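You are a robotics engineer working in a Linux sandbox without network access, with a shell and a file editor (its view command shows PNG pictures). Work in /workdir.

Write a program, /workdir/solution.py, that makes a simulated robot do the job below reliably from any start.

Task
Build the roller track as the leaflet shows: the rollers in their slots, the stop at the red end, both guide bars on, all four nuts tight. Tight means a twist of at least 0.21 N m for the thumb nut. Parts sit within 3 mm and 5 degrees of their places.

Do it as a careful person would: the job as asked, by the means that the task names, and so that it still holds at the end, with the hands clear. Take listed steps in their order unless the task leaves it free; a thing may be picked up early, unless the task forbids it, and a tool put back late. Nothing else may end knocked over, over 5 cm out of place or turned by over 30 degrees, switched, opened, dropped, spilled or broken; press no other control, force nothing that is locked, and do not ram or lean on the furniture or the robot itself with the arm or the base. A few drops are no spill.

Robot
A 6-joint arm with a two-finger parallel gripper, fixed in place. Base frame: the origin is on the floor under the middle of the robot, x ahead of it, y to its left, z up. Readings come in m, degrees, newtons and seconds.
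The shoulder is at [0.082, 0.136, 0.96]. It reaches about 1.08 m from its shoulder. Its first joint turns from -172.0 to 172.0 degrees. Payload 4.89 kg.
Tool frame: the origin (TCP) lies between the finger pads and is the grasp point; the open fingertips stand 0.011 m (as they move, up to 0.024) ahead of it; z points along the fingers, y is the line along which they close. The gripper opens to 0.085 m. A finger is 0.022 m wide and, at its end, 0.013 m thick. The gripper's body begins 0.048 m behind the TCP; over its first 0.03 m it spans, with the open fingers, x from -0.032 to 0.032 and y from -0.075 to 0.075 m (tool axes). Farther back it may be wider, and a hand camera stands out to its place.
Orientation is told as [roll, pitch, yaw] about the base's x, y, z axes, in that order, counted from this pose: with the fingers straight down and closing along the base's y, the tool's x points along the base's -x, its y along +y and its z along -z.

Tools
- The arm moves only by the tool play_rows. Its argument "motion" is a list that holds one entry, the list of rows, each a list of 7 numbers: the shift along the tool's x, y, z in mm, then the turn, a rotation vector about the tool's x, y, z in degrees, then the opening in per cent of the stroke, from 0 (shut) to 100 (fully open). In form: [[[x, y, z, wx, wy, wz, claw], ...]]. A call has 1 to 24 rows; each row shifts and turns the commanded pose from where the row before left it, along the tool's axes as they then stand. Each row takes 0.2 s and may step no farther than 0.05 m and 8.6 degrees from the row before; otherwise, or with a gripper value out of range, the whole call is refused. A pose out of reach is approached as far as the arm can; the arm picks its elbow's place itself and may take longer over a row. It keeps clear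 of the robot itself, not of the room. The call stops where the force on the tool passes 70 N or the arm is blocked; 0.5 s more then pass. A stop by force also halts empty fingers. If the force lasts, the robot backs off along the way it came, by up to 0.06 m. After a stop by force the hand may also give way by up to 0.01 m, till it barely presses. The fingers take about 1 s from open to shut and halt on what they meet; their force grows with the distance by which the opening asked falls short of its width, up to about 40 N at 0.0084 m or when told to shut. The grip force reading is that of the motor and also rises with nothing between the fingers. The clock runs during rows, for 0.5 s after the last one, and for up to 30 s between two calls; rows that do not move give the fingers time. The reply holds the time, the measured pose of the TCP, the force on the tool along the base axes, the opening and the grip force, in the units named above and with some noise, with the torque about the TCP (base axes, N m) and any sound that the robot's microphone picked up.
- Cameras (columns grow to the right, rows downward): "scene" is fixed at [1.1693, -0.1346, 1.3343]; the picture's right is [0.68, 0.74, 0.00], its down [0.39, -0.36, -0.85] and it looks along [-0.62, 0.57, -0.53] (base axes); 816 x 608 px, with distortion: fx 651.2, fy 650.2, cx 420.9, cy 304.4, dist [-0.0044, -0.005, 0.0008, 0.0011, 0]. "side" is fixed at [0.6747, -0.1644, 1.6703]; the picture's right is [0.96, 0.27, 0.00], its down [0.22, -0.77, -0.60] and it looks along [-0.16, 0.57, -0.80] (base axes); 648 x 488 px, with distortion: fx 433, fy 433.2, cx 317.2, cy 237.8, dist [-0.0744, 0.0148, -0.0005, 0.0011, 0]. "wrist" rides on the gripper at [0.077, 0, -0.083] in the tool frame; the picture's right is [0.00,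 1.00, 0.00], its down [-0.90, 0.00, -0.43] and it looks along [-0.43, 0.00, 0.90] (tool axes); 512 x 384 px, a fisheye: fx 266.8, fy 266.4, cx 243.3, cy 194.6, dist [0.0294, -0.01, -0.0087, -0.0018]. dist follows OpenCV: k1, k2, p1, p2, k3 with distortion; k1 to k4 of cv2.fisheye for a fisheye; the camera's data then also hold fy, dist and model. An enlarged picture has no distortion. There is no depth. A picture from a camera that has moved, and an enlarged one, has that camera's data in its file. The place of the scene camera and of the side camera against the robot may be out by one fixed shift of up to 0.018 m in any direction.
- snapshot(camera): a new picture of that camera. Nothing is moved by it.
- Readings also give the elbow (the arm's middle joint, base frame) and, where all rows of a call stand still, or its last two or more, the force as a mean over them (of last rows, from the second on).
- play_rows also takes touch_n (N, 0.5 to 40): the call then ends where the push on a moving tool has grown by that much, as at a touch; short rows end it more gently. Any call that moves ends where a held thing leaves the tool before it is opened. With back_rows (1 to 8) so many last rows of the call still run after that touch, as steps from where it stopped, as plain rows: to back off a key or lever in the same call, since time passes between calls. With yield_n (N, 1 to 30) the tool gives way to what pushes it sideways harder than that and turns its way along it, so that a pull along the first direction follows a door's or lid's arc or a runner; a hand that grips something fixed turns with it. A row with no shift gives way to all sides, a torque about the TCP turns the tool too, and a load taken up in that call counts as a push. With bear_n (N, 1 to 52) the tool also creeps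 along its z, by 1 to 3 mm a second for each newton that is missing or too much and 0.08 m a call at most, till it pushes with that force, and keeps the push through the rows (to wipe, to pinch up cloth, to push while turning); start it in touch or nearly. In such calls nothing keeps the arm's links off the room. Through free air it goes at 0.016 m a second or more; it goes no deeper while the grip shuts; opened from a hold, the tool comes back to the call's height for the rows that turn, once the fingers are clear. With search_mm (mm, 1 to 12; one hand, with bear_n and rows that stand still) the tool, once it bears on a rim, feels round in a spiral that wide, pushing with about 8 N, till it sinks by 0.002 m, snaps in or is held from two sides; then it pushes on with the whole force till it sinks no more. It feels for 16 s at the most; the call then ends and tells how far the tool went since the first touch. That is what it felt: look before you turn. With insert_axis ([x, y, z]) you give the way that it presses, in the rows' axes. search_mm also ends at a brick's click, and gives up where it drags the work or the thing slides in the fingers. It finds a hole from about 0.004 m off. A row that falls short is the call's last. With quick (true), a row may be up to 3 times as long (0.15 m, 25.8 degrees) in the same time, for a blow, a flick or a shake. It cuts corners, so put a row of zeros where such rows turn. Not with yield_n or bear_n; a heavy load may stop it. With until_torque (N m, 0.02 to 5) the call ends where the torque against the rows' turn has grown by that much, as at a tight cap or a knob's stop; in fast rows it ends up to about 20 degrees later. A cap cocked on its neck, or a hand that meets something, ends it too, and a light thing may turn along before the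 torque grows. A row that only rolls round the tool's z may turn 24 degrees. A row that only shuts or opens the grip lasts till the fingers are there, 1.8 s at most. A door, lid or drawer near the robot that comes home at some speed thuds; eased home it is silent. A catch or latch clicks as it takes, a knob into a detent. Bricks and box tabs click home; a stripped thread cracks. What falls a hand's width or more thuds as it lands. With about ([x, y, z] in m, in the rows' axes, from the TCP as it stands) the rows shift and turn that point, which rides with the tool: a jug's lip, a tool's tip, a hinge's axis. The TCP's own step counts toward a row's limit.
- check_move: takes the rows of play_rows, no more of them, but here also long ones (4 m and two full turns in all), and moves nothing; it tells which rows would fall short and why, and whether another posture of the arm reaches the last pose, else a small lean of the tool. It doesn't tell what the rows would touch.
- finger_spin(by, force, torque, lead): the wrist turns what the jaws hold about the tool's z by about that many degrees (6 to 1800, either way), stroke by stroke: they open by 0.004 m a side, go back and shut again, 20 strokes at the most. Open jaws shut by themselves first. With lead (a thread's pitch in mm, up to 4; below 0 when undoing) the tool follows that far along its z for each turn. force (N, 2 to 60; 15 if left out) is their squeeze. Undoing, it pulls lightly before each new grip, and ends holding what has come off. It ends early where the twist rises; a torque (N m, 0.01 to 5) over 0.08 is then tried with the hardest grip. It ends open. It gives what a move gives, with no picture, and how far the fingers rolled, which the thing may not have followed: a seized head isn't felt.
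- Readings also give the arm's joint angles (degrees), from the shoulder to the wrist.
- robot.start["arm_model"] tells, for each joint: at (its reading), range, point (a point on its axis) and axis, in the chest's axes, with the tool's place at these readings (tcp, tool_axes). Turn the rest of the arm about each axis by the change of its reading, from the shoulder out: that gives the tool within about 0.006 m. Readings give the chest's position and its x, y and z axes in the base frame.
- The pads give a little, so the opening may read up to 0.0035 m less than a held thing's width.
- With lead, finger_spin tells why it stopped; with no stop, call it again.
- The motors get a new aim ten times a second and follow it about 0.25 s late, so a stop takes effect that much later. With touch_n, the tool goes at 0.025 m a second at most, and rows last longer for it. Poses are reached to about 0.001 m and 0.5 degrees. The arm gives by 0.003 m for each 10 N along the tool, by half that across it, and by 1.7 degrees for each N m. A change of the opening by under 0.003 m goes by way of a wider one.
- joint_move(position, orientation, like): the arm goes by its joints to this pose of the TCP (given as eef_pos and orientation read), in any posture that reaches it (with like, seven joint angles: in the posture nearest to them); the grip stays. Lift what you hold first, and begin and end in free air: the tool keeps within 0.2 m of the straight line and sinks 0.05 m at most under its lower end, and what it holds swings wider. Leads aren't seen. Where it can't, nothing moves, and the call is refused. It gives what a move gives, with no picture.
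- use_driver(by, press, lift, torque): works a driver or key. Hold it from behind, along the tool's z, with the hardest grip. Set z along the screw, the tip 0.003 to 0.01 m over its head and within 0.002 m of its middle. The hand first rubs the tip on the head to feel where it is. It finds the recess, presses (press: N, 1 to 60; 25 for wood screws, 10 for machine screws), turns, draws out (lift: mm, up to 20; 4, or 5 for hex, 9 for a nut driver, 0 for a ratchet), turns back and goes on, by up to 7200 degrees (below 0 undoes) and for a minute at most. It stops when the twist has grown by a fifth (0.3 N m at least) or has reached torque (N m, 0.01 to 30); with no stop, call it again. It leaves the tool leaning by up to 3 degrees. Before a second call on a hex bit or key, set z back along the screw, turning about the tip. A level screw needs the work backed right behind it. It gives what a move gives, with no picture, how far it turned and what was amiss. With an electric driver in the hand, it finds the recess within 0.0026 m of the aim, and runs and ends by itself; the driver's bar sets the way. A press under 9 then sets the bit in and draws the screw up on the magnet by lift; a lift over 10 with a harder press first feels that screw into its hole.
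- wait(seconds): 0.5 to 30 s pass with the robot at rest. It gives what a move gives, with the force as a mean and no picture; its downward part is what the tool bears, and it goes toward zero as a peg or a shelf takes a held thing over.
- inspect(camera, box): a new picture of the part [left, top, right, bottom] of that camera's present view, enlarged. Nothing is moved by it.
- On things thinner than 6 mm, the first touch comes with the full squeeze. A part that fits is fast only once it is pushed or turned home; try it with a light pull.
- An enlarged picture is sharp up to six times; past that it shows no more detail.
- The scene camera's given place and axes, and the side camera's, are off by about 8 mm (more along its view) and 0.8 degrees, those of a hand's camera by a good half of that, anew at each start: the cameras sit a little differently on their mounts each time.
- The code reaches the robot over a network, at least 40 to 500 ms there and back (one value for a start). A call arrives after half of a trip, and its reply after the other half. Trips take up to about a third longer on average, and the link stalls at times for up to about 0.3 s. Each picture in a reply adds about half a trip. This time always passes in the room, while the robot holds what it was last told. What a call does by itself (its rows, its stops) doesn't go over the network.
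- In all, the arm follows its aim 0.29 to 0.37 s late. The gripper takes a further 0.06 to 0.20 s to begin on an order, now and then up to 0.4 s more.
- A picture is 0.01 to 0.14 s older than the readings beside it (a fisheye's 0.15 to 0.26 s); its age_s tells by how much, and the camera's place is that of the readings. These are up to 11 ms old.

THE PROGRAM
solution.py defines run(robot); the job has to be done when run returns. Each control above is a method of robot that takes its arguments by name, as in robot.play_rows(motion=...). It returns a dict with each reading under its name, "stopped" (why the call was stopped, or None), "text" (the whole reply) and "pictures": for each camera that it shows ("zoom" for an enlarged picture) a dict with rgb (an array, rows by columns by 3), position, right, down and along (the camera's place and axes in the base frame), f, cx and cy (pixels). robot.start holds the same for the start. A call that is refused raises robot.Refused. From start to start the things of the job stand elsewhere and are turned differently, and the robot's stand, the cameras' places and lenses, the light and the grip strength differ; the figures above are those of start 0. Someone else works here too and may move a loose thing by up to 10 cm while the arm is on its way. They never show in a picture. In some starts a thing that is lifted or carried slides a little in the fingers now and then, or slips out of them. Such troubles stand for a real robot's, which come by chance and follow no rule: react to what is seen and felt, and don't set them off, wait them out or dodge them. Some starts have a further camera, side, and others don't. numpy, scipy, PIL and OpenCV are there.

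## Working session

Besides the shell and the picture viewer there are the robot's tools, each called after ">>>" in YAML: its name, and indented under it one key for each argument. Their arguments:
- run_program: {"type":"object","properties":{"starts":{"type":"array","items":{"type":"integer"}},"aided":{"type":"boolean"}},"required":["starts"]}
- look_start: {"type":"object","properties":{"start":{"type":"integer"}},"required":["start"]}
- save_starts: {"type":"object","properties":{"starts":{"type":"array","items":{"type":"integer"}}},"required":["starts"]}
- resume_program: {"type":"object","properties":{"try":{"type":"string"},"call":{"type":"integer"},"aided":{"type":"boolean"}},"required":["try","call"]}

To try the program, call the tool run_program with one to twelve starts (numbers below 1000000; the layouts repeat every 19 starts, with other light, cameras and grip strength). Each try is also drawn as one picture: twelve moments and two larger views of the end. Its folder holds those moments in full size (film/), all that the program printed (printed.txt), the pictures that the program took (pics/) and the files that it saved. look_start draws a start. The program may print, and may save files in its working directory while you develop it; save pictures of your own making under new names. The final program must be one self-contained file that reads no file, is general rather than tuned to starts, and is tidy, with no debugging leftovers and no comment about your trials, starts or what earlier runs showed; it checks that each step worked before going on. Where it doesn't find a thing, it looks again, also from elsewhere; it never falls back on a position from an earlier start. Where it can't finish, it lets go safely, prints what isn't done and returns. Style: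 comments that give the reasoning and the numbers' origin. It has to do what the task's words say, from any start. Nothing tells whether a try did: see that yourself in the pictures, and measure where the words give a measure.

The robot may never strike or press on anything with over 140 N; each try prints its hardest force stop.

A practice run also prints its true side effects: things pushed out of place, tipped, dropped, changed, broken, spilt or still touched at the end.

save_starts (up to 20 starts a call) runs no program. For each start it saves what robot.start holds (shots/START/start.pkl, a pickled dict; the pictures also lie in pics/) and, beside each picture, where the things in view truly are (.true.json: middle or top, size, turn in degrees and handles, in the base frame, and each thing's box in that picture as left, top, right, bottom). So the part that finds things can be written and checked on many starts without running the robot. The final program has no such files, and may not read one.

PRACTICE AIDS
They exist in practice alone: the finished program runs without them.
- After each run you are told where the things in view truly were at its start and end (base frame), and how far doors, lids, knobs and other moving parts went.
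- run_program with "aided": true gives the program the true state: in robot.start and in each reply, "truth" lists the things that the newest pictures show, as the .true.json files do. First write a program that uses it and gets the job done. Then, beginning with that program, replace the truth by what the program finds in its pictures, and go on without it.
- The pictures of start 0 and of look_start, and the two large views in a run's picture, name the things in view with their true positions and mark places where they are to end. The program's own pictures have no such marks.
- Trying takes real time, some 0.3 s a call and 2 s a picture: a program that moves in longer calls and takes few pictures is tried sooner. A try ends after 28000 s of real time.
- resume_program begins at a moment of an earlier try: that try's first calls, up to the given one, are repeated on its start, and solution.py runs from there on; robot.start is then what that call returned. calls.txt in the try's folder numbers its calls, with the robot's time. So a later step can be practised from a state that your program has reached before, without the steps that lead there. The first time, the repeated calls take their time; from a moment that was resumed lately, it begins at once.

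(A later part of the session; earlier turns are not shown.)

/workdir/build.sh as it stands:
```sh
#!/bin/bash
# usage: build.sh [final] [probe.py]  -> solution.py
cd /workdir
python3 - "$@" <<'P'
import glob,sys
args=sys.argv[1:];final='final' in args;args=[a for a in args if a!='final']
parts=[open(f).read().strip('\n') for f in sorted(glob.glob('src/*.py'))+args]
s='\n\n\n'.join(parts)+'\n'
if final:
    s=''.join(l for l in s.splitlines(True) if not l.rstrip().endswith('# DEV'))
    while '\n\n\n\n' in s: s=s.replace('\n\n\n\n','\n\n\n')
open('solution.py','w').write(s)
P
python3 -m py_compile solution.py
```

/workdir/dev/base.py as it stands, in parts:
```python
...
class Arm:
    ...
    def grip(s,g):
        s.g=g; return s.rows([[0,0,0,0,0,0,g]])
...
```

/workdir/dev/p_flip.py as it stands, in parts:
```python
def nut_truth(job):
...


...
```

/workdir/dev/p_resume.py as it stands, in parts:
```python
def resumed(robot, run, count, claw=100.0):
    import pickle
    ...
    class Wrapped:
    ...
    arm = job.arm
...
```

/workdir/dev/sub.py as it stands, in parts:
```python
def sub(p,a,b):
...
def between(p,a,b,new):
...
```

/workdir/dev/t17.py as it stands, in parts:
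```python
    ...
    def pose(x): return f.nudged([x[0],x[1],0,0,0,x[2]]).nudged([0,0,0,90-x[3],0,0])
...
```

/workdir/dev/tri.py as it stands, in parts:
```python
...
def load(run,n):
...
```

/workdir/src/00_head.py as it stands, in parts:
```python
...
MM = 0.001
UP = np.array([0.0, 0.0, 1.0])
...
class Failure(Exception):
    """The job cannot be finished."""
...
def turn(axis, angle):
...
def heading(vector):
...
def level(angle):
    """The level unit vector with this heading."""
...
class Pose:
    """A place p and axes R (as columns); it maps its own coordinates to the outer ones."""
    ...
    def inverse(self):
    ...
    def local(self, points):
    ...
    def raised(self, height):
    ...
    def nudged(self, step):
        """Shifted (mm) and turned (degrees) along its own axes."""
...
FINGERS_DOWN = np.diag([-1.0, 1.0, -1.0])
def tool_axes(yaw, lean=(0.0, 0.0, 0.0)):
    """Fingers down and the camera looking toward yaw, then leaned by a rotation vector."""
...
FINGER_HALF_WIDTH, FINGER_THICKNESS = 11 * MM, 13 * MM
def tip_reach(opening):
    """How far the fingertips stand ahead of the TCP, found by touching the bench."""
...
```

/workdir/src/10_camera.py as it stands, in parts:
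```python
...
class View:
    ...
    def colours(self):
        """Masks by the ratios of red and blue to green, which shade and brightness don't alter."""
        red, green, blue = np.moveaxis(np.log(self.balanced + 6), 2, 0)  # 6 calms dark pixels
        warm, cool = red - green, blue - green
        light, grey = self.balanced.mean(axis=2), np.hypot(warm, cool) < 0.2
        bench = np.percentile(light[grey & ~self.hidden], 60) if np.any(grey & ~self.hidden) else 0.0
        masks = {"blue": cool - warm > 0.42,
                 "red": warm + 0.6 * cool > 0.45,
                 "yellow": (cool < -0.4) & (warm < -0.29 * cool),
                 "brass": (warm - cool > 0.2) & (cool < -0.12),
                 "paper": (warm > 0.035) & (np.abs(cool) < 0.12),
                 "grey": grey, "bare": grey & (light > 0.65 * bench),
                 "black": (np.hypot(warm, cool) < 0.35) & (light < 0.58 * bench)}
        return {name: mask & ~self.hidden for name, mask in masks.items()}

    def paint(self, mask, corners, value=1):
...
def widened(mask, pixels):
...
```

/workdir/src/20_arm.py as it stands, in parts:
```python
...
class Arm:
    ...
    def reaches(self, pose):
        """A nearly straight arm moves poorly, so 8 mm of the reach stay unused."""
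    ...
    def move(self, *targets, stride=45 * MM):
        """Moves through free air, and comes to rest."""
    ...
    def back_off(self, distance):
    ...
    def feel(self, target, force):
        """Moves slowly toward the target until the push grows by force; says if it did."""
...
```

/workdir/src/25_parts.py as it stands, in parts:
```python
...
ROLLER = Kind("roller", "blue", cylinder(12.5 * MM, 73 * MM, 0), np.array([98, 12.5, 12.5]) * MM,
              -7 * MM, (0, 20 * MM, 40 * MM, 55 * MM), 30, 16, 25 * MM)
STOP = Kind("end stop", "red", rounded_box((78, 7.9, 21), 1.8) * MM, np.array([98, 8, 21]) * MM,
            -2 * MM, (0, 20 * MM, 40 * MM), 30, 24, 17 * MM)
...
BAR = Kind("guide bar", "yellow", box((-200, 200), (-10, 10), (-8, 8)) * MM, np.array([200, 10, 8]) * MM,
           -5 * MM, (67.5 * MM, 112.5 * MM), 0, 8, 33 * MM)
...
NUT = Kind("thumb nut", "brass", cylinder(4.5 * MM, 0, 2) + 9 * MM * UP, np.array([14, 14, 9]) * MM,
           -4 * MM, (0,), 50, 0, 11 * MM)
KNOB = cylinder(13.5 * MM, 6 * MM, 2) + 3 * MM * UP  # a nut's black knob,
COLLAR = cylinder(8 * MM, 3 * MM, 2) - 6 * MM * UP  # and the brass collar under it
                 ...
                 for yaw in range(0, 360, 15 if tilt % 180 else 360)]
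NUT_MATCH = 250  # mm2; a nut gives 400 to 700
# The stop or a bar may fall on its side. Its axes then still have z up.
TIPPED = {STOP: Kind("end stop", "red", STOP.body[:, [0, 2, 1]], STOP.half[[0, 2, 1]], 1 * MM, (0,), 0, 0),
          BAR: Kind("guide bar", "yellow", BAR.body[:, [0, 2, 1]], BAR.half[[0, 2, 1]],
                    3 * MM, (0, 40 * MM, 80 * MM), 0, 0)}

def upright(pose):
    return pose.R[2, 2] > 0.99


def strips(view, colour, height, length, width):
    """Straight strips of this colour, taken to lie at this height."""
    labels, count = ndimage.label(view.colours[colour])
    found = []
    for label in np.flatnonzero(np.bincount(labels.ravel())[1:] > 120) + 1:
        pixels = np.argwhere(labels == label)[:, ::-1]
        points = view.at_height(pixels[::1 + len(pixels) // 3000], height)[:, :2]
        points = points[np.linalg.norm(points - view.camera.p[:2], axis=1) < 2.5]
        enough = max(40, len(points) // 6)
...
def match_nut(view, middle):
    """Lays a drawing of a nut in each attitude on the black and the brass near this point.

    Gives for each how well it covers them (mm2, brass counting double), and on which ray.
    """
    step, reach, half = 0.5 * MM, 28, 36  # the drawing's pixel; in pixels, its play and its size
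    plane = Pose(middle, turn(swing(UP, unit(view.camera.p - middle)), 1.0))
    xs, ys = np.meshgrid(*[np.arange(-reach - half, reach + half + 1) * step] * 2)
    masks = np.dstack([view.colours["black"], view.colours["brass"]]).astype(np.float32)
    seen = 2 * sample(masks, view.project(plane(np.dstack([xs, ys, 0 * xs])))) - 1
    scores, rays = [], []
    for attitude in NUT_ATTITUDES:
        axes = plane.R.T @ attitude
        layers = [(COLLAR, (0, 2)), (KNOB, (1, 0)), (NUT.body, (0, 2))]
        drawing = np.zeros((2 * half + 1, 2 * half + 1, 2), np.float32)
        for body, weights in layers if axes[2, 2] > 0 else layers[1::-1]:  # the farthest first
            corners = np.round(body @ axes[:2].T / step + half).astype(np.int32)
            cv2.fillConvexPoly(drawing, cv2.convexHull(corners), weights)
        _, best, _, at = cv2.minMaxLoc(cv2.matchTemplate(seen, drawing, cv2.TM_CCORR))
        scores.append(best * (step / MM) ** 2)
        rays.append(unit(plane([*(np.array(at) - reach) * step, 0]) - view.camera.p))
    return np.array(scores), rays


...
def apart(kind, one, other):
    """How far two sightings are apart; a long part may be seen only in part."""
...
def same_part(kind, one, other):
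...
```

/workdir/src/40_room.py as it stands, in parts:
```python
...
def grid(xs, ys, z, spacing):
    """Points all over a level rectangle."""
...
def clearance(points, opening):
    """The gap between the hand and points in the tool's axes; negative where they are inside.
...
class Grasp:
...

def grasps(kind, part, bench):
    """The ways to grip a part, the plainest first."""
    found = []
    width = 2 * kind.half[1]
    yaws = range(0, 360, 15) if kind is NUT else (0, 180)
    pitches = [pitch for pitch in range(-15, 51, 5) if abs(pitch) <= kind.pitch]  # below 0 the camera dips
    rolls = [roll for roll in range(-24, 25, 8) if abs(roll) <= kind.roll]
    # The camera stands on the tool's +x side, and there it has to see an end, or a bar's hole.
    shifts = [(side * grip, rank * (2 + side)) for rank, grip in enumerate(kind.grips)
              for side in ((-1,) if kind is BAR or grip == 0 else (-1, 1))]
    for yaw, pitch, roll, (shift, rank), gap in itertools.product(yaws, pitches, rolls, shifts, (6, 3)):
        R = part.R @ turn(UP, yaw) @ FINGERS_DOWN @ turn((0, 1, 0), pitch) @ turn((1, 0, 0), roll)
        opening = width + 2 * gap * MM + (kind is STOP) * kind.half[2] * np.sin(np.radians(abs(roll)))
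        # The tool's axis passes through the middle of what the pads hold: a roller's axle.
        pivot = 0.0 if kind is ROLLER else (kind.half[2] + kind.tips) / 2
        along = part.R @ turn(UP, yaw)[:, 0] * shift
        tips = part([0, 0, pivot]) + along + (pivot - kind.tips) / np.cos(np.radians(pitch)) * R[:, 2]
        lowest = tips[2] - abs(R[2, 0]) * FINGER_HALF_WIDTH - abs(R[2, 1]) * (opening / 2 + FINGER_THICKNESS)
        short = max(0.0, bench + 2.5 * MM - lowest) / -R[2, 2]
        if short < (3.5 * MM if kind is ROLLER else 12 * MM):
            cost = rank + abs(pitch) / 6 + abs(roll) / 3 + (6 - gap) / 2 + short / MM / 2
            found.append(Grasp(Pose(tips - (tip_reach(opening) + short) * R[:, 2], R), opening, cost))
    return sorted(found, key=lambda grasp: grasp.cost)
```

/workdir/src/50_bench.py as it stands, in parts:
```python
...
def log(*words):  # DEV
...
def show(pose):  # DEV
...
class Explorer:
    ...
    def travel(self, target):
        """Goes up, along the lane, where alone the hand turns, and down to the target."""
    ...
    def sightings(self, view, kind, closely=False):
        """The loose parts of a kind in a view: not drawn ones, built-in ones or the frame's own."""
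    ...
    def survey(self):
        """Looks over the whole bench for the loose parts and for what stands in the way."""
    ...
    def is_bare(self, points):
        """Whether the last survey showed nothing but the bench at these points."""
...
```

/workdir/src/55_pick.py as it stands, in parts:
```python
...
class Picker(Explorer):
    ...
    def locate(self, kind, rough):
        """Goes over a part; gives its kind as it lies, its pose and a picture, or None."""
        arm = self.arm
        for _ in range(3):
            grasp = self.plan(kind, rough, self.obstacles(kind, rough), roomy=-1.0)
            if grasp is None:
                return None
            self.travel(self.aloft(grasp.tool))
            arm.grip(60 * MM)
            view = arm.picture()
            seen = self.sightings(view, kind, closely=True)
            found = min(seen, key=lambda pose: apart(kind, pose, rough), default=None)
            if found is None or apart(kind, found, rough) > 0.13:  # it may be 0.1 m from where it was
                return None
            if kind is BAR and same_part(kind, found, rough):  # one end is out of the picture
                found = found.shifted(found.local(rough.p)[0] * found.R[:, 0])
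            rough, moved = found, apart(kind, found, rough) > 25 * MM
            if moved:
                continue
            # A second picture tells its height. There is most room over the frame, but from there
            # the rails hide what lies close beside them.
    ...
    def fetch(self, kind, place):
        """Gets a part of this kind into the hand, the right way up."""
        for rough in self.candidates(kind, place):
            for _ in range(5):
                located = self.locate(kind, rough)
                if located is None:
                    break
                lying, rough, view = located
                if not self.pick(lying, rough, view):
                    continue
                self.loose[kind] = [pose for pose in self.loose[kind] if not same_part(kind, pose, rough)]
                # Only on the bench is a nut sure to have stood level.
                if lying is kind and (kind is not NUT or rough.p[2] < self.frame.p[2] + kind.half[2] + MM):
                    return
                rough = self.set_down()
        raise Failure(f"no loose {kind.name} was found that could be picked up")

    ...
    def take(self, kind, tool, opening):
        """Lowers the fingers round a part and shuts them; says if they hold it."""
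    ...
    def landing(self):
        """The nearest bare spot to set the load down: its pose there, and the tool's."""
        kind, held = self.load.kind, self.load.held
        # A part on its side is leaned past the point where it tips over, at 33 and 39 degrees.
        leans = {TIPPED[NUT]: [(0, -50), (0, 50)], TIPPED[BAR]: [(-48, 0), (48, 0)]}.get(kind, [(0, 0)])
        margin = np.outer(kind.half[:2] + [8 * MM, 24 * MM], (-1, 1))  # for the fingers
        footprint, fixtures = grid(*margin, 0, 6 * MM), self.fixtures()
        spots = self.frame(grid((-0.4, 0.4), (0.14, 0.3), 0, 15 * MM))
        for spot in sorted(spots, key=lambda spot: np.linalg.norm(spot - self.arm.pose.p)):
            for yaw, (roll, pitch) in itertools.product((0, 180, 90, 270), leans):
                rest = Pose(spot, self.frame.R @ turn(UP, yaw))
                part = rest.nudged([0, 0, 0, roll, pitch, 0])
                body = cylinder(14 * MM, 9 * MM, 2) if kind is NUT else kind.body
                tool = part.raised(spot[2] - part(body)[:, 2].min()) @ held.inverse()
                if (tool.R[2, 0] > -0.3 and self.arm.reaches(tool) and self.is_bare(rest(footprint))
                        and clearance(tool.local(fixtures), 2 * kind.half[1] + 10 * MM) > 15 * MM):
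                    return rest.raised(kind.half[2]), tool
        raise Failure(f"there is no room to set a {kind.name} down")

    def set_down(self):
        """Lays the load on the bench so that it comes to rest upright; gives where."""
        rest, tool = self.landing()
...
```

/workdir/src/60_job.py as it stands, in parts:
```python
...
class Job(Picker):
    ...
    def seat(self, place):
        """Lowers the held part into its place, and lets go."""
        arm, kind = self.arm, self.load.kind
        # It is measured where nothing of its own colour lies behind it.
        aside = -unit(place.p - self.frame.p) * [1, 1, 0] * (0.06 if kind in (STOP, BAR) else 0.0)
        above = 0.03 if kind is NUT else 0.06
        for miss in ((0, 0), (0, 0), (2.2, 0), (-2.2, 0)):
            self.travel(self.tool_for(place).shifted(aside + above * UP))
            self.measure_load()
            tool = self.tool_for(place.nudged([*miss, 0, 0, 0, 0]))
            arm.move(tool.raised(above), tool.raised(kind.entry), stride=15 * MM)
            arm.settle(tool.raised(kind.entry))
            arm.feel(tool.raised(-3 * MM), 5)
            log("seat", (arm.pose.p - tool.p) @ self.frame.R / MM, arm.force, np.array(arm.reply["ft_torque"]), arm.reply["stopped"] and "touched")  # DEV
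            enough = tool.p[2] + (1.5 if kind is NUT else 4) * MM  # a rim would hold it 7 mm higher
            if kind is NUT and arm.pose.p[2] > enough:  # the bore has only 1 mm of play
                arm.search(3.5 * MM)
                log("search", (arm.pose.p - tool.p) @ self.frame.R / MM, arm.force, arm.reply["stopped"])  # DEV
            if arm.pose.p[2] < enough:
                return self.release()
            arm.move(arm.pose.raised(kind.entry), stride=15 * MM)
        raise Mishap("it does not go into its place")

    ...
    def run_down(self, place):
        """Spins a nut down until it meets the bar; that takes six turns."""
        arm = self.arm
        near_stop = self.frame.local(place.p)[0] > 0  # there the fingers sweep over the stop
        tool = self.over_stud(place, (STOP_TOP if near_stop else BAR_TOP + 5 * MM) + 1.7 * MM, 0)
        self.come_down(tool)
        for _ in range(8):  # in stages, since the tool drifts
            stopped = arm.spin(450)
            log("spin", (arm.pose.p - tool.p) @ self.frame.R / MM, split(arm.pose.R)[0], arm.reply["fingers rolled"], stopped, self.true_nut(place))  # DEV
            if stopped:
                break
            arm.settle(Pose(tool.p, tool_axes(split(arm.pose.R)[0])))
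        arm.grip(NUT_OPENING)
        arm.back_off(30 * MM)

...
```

```bash
cd /workdir && cat dev/sub.py && python3 - <<'P'
import sys; sys.path.insert(0,'dev')
from sub import *
sub('25_parts.py','''    masks = np.dstack([view.colours["black"], view.colours["brass"]]).astype(np.float32)
''','''    masks = np.dstack([view.colours["black"], view.colours["brass"]]).astype(np.float32)
''')
sub('10_camera.py','''                 "black": (np.hypot(warm, cool) < 0.35) & (light < 0.58 * bench)}
''','''                 "black": (np.hypot(warm, cool) < 0.35) & (light < 0.58 * bench)}
        masks["black"] &= ~masks["brass"]
''')
sub('25_parts.py','''            cv2.fillConvexPoly(drawing, cv2.convexHull(corners), weights)
''','''            cv2.fillConvexPoly(drawing, cv2.convexHull(corners), weights)
        drawn = drawing.any(axis=2)
        drawing[widened(drawn, 6) & ~widened(drawn, 2)] = (-1, -0.5)  # round it both colours end
''')
P
./build.sh && cd dev && ls ../runs/029_start4/pics | head -80 | tr '\n' ' '; ls ../runs/030_start4/pics | tr '\n' ' '; ls ../runs/028_start6/pics | wc -l; python3 t34.py 2>&1 | tail -40
```

```text
def sub(p,a,b):
    p='/workdir/src/'+p
    s=open(p).read();assert s.count(a)==1,(p,a,s.count(a));open(p,'w').write(s.replace(a,b))
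def between(p,a,b,new):
    p='/workdir/src/'+p
    s=open(p).read();assert s.count(a)==1,(p,a,s.count(a));i=s.index(a);j=s.index(b,i) if b else len(s);open(p,'w').write(s[:i]+new+s[j:])
000_scene.json 000_scene.png 000_side.json 000_side.png 000_wrist.json 000_wrist.png 002_wrist.json 002_wrist.png 005_wrist.json 005_wrist.png 008_zoom.json 008_zoom.png 012_zoom.json 012_zoom.png 015_zoom.json 015_zoom.png 019_zoom.json 019_zoom.png 023_zoom.json 023_zoom.png 026_zoom.json 026_zoom.png 030_zoom.json 030_zoom.png 033_zoom.json 033_zoom.png 037_zoom.json 037_zoom.png 046_wrist.json 046_wrist.png 049_wrist.json 049_wrist.png 052_wrist.json 052_wrist.png 054_wrist.json 054_wrist.png 057_wrist.json 057_wrist.png 059_wrist.json 059_wrist.png 060_scene.json 060_scene.png 064_wrist.json 064_wrist.png 065_zoom.json 065_zoom.png 068_wrist.json 068_wrist.png 071_wrist.json 071_wrist.png 061_scene.json 061_scene.png 062_wrist.json 062_wrist.png 066_wrist.json 066_wrist.png 067_zoom.json 067_zoom.png 082_zoom.json 082_zoom.png 089_scene.json 089_scene.png 093_wrist.json 093_wrist.png 094_zoom.json 094_zoom.png 096_wrist.json 096_wrist.png 097_zoom.json 097_zoom.png 101_wrist.json 101_wrist.png 102_zoom.json 102_zoom.png 113_zoom.json 113_zoom.png 120_scene.json 120_scene.png 123_wrist.json 123_wrist.png 124_zoom.json 124_zoom.png 50
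<sys>:0: UserWarning: Gimbal lock detected. Setting third angle to zero since it is not possible to uniquely determine all angles.
062_wrist 4.3s [([13, -244], 24, 557, 482), ([-103, -215], 53, 552, 377), ([-176, -200], 61, 556, 478), ([62, -157], 56, 547, 70), ([-467, -64], 31, 483, -39), ([482, 85], 70, 505, -12), ([-419, 123], 34, 402, 92), ([326, 137], 0, 740, 740), ([68, -268], 62, 543, 88), ([193, -262], 45, 493, 21), ([171, -195], 63, 494, 23), ([66, -180], 57, 531, 73), ([-281, -122], 37, 559, 52), ([50, -86], 29, 495, 150), ([-49, -86], 27, 471, 203), ([-278, -96], 30, 507, 19), ([339, -92], 26, 550, 113), ([1, -68], 40, 362, 298), ([439, 42], 66, 478, 161), ([315, 129], 0, 718, 718)]
066_wrist 3.9s [([372, 17], 44, 536, 34), ([472, 68], 45, 429, -8), ([319, 131], 0, 972, 972), ([267, 176], 0, 1035, 1035), ([134, 193], 0, 895, 895), ([279, 327], 0, 928, 928), ([378, 22], 44, 537, 37), ([258, 38], 42, 412, 123), ([275, 51], 60, 595, 217), ([336, 51], 61, 579, 60), ([397, 51], 62, 537, 87), ([460, 51], 44, 536, -17), ([316, 130], 0, 962, 962), ([267, 174], 0, 1038, 1038), ([140, 189], 0, 937, 937), ([277, 317], 0, 932, 932)]
093_wrist 5.1s [([260, 35], 41, 375, 148), ([471, 68], 45, 407, -10), ([319, 131], 0, 975, 975), ([264, 178], 47, 797, 487), ([135, 193], 0, 918, 918), ([273, 309], 0, 866, 866), ([278, 326], 0, 877, 877), ([183, 402], 5, 258, -148), ([436, 17], 47, 621, 74), ([258, 43], 41, 515, 162), ([275, 50], 60, 591, 202), ([336, 51], 61, 576, 46), ([438, 43], 44, 560, -29), ([397, 51], 62, 556, 68), ([460, 51], 44, 558, -9), ([316, 131], 0, 967, 967), ([273, 178], 46, 852, 479), ([140, 189], 0, 954, 954), ([278, 318], 0, 877, 877)]
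096_wrist 5.3s [([430, -23], 44, 421, -10), ([316, 128], 0, 996, 996), ([275, 324], 0, 1021, 1021), ([259, 177], 46, 905, 443), ([256, -144], 15, 567, 441), ([157, -172], 48, 445, 344), ([143, -176], 5, 436, 313), ([133, -236], 28, 523, 398), ([131, 190], 0, 822, 822), ([-16, 95], 1, 674, 358), ([435, 32], 42, 405, 24), ([434, -13], 44, 435, 16), ([390, 41], 42, 604, 75), ([330, 41], 37, 561, 90), ([316, 131], 0, 993, 993), ([301, 82], 73, 425, -15), ([278, 318], 0, 1025, 1025), ([270, 177], 46, 902, 438), ([269, 41], 37, 582, 82), ([291, -170], 37, 409, 93), ([139, 540], 66, 361, 285)]
101_wrist 3.5s [([137, 190], 0, 868, 868), ([203, 391], 4, 257, -98), ([266, 176], 46, 907, 568), ([281, 324], 0, 938, 938), ([305, 5], 57, 270, 145), ([322, 128], 0, 938, 938), ([140, 191], 0, 864, 864), ([127, 241], 73, 465, -1), ([274, 178], 46, 922, 555), ([276, 318], 0, 954, 954), ([282, 42], 41, 620, 83), ([315, 131], 0, 931, 931), ([313, 23], 40, 272, 139), ([343, 41], 42, 609, 24)]
123_wrist 2.7s [([471, 68], 45, 410, 6), ([318, 131], 0, 981, 981), ([274, 179], 73, 1138, 637), ([134, 193], 0, 869, 869), ([278, 327], 0, 894, 894), ([269, 48], 41, 548, 172), ([336, 50], 61, 577, 43), ([395, 51], 62, 559, 71), ([316, 130], 0, 981, 981), ([273, 171], 73, 1125, 634), ([141, 189], 0, 900, 900)]
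  nut 46 457 849 46
[269.7 176.5 13.5] [-0.0 90.0 0.0]
  nut 46 520 858 46
[269.7 176.5 13.5] [-0.0 90.0 0.0]
  nut 46 498 904 46
[269.7 176.7 13.5] [-0.0 90.0 0.0]
Traceback (most recent call last):
  File "/workdir/dev/t34.py", line 17, in <module>
    V=load('029_start4','05[68]_wrist',0.06);print(show(f.inverse()@study_nut(V,Pose(f([.139,.189,.009]),np.eye(3)),f.p[2])))
                                                                    ~~~~~~~~~^^^^^^^^^^^^^^^^^^^^^^^^^^^^^^^^^^^^^^^^^^^^^^
  File "/workdir/solution.py", line 712, in study_nut
    (scores, first), (others, second) = max(trials, key=lambda trial: np.max(trial[0][0] + trial[1][0]))
                                        ~~~^^^^^^^^^^^^^^^^^^^^^^^^^^^^^^^^^^^^^^^^^^^^^^^^^^^^^^^^^^^^^
  File "/workdir/solution.py", line 712, in <lambda>
    (scores, first), (others, second) = max(trials, key=lambda trial: np.max(trial[0][0] + trial[1][0]))
                                                                             ~~~~~^^^
IndexError: list index out of range
```

```bash
cd /workdir && python3 - <<'P'
import sys; sys.path.insert(0,'dev')
from sub import *
sub('25_parts.py','NUT_MATCH = 250  # mm2; a nut gives 400 to 700','NUT_MATCH = 680  # mm2; a nut in full view gives about 900, shaded wood up to 600')
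sub('25_parts.py','''def upright(pose):
    return pose.R[2, 2] > 0.99
''','''def upright(pose):
    return pose.R[2, 2] > 0.99


def righting_pitch(axis):
    """The hand's pitch at which a held nut with this axis (tool's axes) stands most upright.

    Gives also the tilt that is left. Beyond these pitches the camera or the palm meets the bench.
    """
    pitch = np.degrees(np.arctan2(axis[0], -axis[2]))
    return np.clip(pitch, -25, 50), abs(pitch - np.clip(pitch, -25, 50))
''')
between('40_room.py','def grasps(kind, part, bench):',None,'''def grasps(kind, part, bench):
    """The ways to grip a part, the plainest first."""
    found = []
    width = 2 * kind.half[1]
    fallen = kind is NUT and not upright(part)
    axes = turn(UP, heading(part.R[:, 1]) - 90) if fallen else part.R
    yaws = range(0, 360, 15) if kind is NUT and abs(part.R[2, 2]) > 0.99 else (0, 180)
    pitches = [pitch for pitch in range(-25 if fallen else -15, 51, 5) if abs(pitch) <= kind.pitch]
    rolls = [roll for roll in range(-24, 25, 8) if abs(roll) <= kind.roll]
    # The camera stands on the tool's +x side, and there it has to see an end, or a bar's hole.
    shifts = [(side * grip, rank * (2 + side)) for rank, grip in enumerate(kind.grips)
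              for side in ((-1,) if kind is BAR or grip == 0 else (-1, 1))]
    for yaw, pitch, roll, (shift, rank), gap in itertools.product(yaws, pitches, rolls, shifts, (6, 3)):
        R = axes @ turn(UP, yaw) @ FINGERS_DOWN @ turn((0, 1, 0), pitch) @ turn((1, 0, 0), roll)
        opening = width + 2 * gap * MM + (kind is STOP) * kind.half[2] * np.sin(np.radians(abs(roll)))
        # The tool's axis passes through the middle of what the pads hold: a roller's axle.
        pivot = 0.0 if kind is ROLLER else (kind.half[2] + kind.tips) / 2
        along = axes @ turn(UP, yaw)[:, 0] * shift
        tips = part([0, 0, pivot]) + along + (pivot - kind.tips) / np.cos(np.radians(pitch)) * R[:, 2]
        lowest = tips[2] - abs(R[2, 0]) * FINGER_HALF_WIDTH - abs(R[2, 1]) * (opening / 2 + FINGER_THICKNESS)
        short = max(0.0, bench + 2.5 * MM - lowest) / -R[2, 2]
        if short < (3.5 * MM if kind is ROLLER else 12 * MM):
            cost = rank + abs(pitch) / 6 + abs(roll) / 3 + (6 - gap) / 2 + short / MM / 2
            if fallen:  # it is to be set down again as nearly upright as can be
                cost += righting_pitch(part.R[:, 2] @ R)[1] / 2
            found.append(Grasp(Pose(tips - (tip_reach(opening) + short) * R[:, 2], R), opening, cost))
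    return sorted(found, key=lambda grasp: grasp.cost)
''')
between('55_pick.py','''        kind, held = self.load.kind, self.load.held
        # A part on its side''','''        raise Failure(f"there is no room''','''        kind, held = self.load.kind, self.load.held
        body, attitudes = kind.body, [np.eye(3)]
        if kind is NUT:
            body = np.vstack([KNOB, COLLAR])
            attitudes = [FINGERS_DOWN @ turn((0, 1, 0), righting_pitch(held.R[:, 2])[0]) @ held.R]
        elif kind is TIPPED[BAR]:  # past the 39 degrees at which it tips over
            attitudes = [turn((1, 0, 0), roll) for roll in (-48, 48)]
        margin = np.outer(kind.half[:2] + [8 * MM, 24 * MM], (-1, 1))  # for the fingers
        footprint, fixtures = grid(*margin, 0, 6 * MM), self.fixtures()
        spots = self.frame(grid((-0.4, 0.4), (0.14, 0.3), 0, 15 * MM))
        for spot in sorted(spots, key=lambda spot: np.linalg.norm(spot - self.arm.pose.p)):
            for yaw, attitude in itertools.product((0, 180, 90, 270), attitudes):
                rest = Pose(spot, self.frame.R @ turn(UP, yaw))
                part = Pose(spot, rest.R @ attitude)
                tool = part.raised(spot[2] - part(body)[:, 2].min()) @ held.inverse()
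                if (self.arm.reaches(tool) and self.is_bare(rest(footprint))
                        and clearance(tool.local(fixtures), 2 * kind.half[1] + 10 * MM) > 15 * MM):
                    return rest.raised(kind.half[2]), tool
''')
sub('55_pick.py','''            for _ in range(5):
                located''','''            for _ in range(8):
                located''')
sub('55_pick.py','''                # Only on the bench is a nut sure to have stood level.
                if lying is kind and (kind is not NUT or rough.p[2] < self.frame.p[2] + kind.half[2] + MM):
                    return
''','''                # Only on the bench is a nut sure to have stood level.
                on_bench = rough.p[2] < self.frame.p[2] + kind.half[2] + MM
                if lying is kind and (kind is not NUT or upright(rough) and on_bench):
                    return
''')
sub('55_pick.py','''            seen = self.sightings(view, kind, closely=True)
            found = min(seen, key=lambda pose: apart(kind, pose, rough), default=None)
''','''            seen = self.sightings(view, kind)
            if not any(same_part(kind, pose, rough) for pose in seen):
                seen = self.sightings(view, kind, closely=True)
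            found = min(seen, key=lambda pose: apart(kind, pose, rough), default=None)
''')
sub('60_job.py','''                log("search", (arm.pose.p - tool.p) @ self.frame.R / MM, arm.force, arm.reply["stopped"])  # DEV
''','''                log("search", (arm.pose.p - tool.p) @ self.frame.R / MM, arm.force, arm.reply["stopped"])  # DEV
            elif arm.pose.p[2] > enough:  # it may only be rubbing on a chamfer
                arm.feel(tool, 10)
                log("search", (arm.pose.p - tool.p) @ self.frame.R / MM, arm.force, arm.reply["stopped"])  # DEV
''')
sub('60_job.py','+ 1.7 * MM, 0)','+ 2.2 * MM, 0)')
sub('60_job.py','''        for _ in range(3):
            self.run_down(place)''','''        for _ in range(5):
            self.run_down(place)''')
P
cat > dev/p_flip2.py <<'P'
def run(robot):
    job = resumed(robot, "029_start4", 0); arm = job.arm
    job.survey()
    rough = Pose([0.732, 0.411, 0.749], np.eye(3))
    p = job.frame.local(rough.p); yaw = heading(job.frame.R[:, 0])
    for turn_no in range(2):
        centre = job.frame([*p[:2], 9 * MM if turn_no == 0 else 13.5 * MM])
        R = tool_axes(yaw) @ turn((0, 1, 0), -25 if turn_no == 0 else 0)
        tool = Pose(centre + 2 * MM * UP - 19 * MM * R[:, 2], R)
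        arm.grip(42 * MM); job.travel(tool.nudged([0, 0, -55, 0, 0, 0]))
        log("take", job.take(NUT, tool, 42 * MM), arm.width / MM)
        arm.back_off(50 * MM)
        R = tool_axes(yaw) @ turn((0, 1, 0), 50)
        tool = Pose(job.frame([*p[:2], 0.018]) - 19 * MM * R[:, 2], R)
        arm.move(tool.raised(0.05)); arm.move(tool.raised(0.01))
        arm.feel(tool.raised(-0.012), 3); log("down", job.frame.local(arm.pose.p) / MM)
        arm.grip(36 * MM); arm.back_off(60 * MM)
        truth = nut_truth(job); log(truth)
        p = np.array(min(truth, key=lambda t: np.linalg.norm(np.array(t[0]) * MM - p))[0]) * MM
    job.survey()
    log([show(job.frame.inverse() @ n) for n in job.loose[NUT]])
    job.loose[NUT] = [Pose(job.frame(p), np.eye(3))]
    down = job.set_down
    def set_down():
        r = down(); log(nut_truth(job)); return r
    job.set_down = set_down
    job.fetch(NUT, job.places[-1][1])
    log("FETCHED", nut_truth(job))
    job.set_down()
P
./build.sh dev/p_resume.py dev/p_flip.py dev/p_flip2.py; sed -n 45,52p runs/029_start4/calls.txt | cut -c1-150
```

```text
45 76.2 s play_rows
46 76.3 s snapshot
47 79.9 s play_rows
48 80.1 s snapshot
49 82.3 s snapshot
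50 84.1 s play_rows
51 87.6 s play_rows
52 87.7 s snapshot
```

>>> resume_program:
  try: "029_start4"
  call: 49
  aided: true

```text
start 4: the program ran to its end; ended at 320 s after 131 calls; force stops 0; side effects: none; picture: runs/031_start4/film.png
truly, at the start (base frame, m): track roller middle [0.142, 0.779, 0.766], turned -59.0 degrees; track roller middle [0.171, 0.731, 0.766], turned -59.0 degrees; track roller middle [0.199, 0.683, 0.766], turned -59.0 degrees; track roller middle [0.228, 0.635, 0.766], turned -59.0 degrees; track roller middle [0.6, 0.267, 0.766], turned -45.0 degrees; track roller middle [0.64, 0.228, 0.766], turned -45.0 degrees; track roller middle [0.679, 0.188, 0.766], turned -45.0 degrees; track roller middle [0.719, 0.149, 0.766], turned -45.0 degrees; end stop middle [0.323, 0.849, 0.761], turned 30.0 degrees; guide bar middle [0.649, 0.607, 0.748], turned 138.0 degrees; guide bar middle [0.52, 0.565, 0.748], turned -43.0 degrees; thumb nut middle [0.732, 0.411, 0.749], turned -50.0 degrees; thumb nut middle [0.736, 0.345, 0.749], turned -146.0 degrees; thumb nut middle [0.653, 0.513, 0.749], turned -176.0 degrees; thumb nut middle [0.842, 0.506, 0.749], turned 163.0 degrees; roller holder middle [0.185, 0.707, 0.755], turned -59.0 degrees
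truly, at the end (base frame, m): track roller middle [0.142, 0.779, 0.766], turned -59.0 degrees; track roller middle [0.171, 0.731, 0.766], turned -59.0 degrees; track roller middle [0.199, 0.683, 0.766], turned -59.0 degrees; track roller middle [0.228, 0.635, 0.766], turned -59.0 degrees; track roller middle [0.6, 0.267, 0.766], turned -45.0 degrees; track roller middle [0.64, 0.228, 0.766], turned -45.0 degrees; track roller middle [0.679, 0.188, 0.766], turned -45.0 degrees; track roller middle [0.719, 0.149, 0.766], turned -45.0 degrees; end stop middle [0.323, 0.849, 0.761], turned 30.0 degrees; guide bar middle [0.649, 0.607, 0.748], turned 138.0 degrees; guide bar middle [0.52, 0.565, 0.748], turned -43.0 degrees; thumb nut middle [0.688, 0.411, 0.749], turned 30.0 degrees; thumb nut middle [0.736, 0.345, 0.749], turned -146.0 degrees; thumb nut middle [0.653, 0.513, 0.749], turned -176.0 degrees; thumb nut middle [0.842, 0.506, 0.749], turned 163.0 degrees; roller holder middle [0.659, 0.208, 0.755], turned -45.0 degrees
solution.py:1367: UserWarning: Gimbal lock detected. Setting third angle to zero since it is not possible to uniquely determine all angles.
  located = self.locate(kind, rough)
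solution.py:1371: UserWarning: Gimbal lock detected. Setting third angle to zero since it is not possible to uniquely determine all angles.
  if not self.pick(lying, rough, view):
```

```bash
cd /workdir && cut -c1-260 runs/031_start4/log.txt
```

```text
survey [8, 1, 2, 4] end -0.54 [5.1 381.1 133.5] [64.0 0.0 6.1]
take: miss [ 0.43 -0.85  0.19] [-0.4  1.3  0. ] None
take True 28.0
down [282.25 175.19  26.57]
[([270.0, 175.0, 14.0], -134.0, 90), ([316.0, 130.0, 9.0], -146.0, 0), ([139.0, 190.0, 9.0], -176.0, 0), ([277.0, 319.0, 9.0], 163.0, 0)]
take: miss [ 0.05  0.89 -0.57] [0.4 0.5 0.1] None
take True 28.2
down [283.88 173.98  29.07]
[([277.0, 172.0, 9.0], 146.0, 180), ([316.0, 130.0, 9.0], -146.0, 0), ([139.0, 190.0, 9.0], -176.0, 0), ([277.0, 319.0, 9.0], 163.0, 0)]
survey [8, 1, 2, 3] end -0.54 [5.2 381.2 133.5] [64.0 0.0 5.8]
['[317.5 129.0 9.0] [0.0 0.0 45.0]', '[139.8 188.4 9.0] [0.0 0.0 45.0]', '[277.9 317.4 9.0] [0.0 0.0 45.0]']
  nut 73 598 1095 73
locate thumb nut True [277.9 173.9 9.0] [0.0 0.0 45.0] [277.9 171.7 9.0] [-180.0 0.0 -135.0]
near [277.9 171.7 9.0] [-180.0 0.0 -135.0] grasp [6.9 -6.9 -18.5] [-0.0 -25.0 -45.0] 40.0
take: miss [1.01 0.21 0.22] [-0.3  0.4 -0.7] None
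lifted [-1.0 -0.0 20.3] [18.4 17.4 47.8] 27.8 30.1 [-0.02  0.14  0.01]
SET DOWN [237.0 140.0 9.0] [0.0 0.0 0.0] [251.9 140.0 29.2] [180.0 -50.0 180.0]
[([239.0, 141.0, 14.0], 44.0, 90), ([316.0, 130.0, 9.0], -146.0, 0), ([139.0, 190.0, 9.0], -176.0, 0), ([277.0, 319.0, 9.0], 163.0, 0)]
  nut 34 571 875 34
locate thumb nut True [251.6 139.5 9.0] [0.0 0.0 45.0] [238.9 140.5 13.5] [180.0 90.0 0.0]
near [238.9 140.5 13.5] [180.0 90.0 0.0] grasp [-14.6 0.0 7.8] [180.0 -70.0 0.0] 40.0
take: miss [-0.42 -0.47 -0.14] [ 0.3  0.1 -0.7] None
lifted [-2.2 -0.0 16.7] [179.6 -70.1 0.0] 26.8 29.6 [-0.38  0.04  0.14]
SET DOWN [237.0 140.0 9.0] [0.0 0.0 0.0] [248.4 140.0 23.6] [180.0 -50.0 180.0]
[([243.0, 141.0, 9.0], 30.0, 0), ([316.0, 130.0, 9.0], -146.0, 0), ([139.0, 190.0, 9.0], -176.0, 0), ([277.0, 319.0, 9.0], 163.0, 0)]
  nut 0 848 646 16
ring 0.48 1.0
ring 0.51 1.0
locate thumb nut True [243.5 139.9 9.0] [0.0 0.0 45.0] [243.7 139.8 9.0] [0.0 0.0 45.0]
ring 0.93 1.0
near [244.0 140.6 9.0] [0.0 0.0 45.0] grasp [0.0 0.0 18.4] [180.0 0.0 135.0] 40.0
take: miss [-0.16 -0.24 -0.42] [ 0.4  0.8 -0.2] None
lifted [0.1 0.0 19.0] [179.7 -0.1 134.7] 27.0 30.0 [-0.32 -0.14 -0.07]
FETCHED [([243.0, 140.0, 65.0], 30.0, 0), ([316.0, 130.0, 9.0], -146.0, 0), ([139.0, 190.0, 9.0], -176.0, 0), ([277.0, 319.0, 9.0], 163.0, 0)]
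SET DOWN [237.0 140.0 9.0] [0.0 0.0 0.0] [237.2 140.0 28.0] [-180.0 -0.1 -180.0]
[([236.0, 143.0, 9.0], 30.0, 0), ([316.0, 130.0, 9.0], -146.0, 0), ([139.0, 190.0, 9.0], -176.0, 0), ([277.0, 319.0, 9.0], 163.0, 0)]
```

View /workdir/runs/031_start4/film.png

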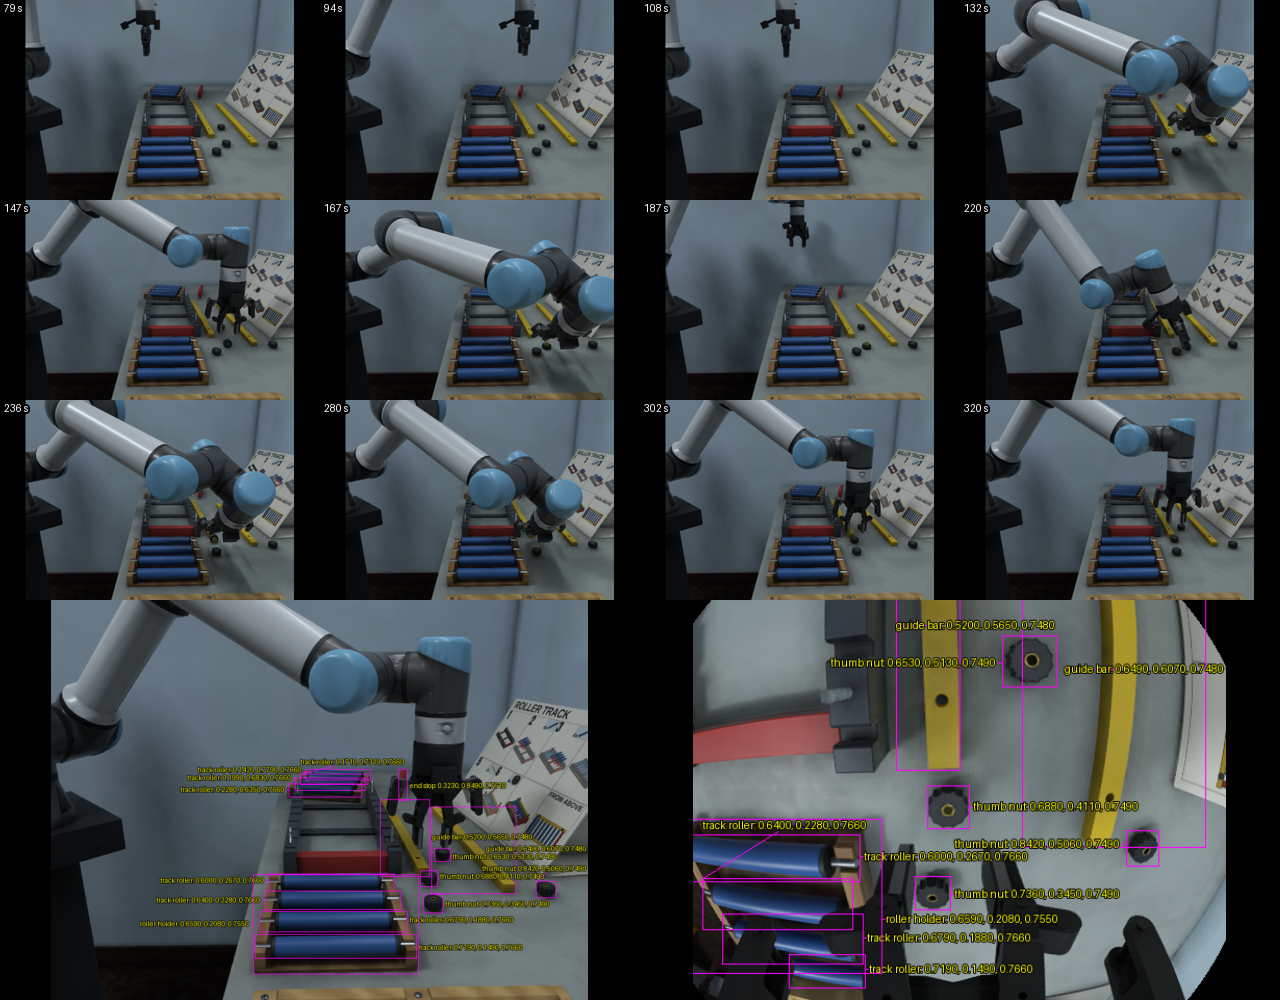

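```bash
cd /workdir && ./build.sh && cp solution.py dev/sol_032.py
```

```text
(no output)
```

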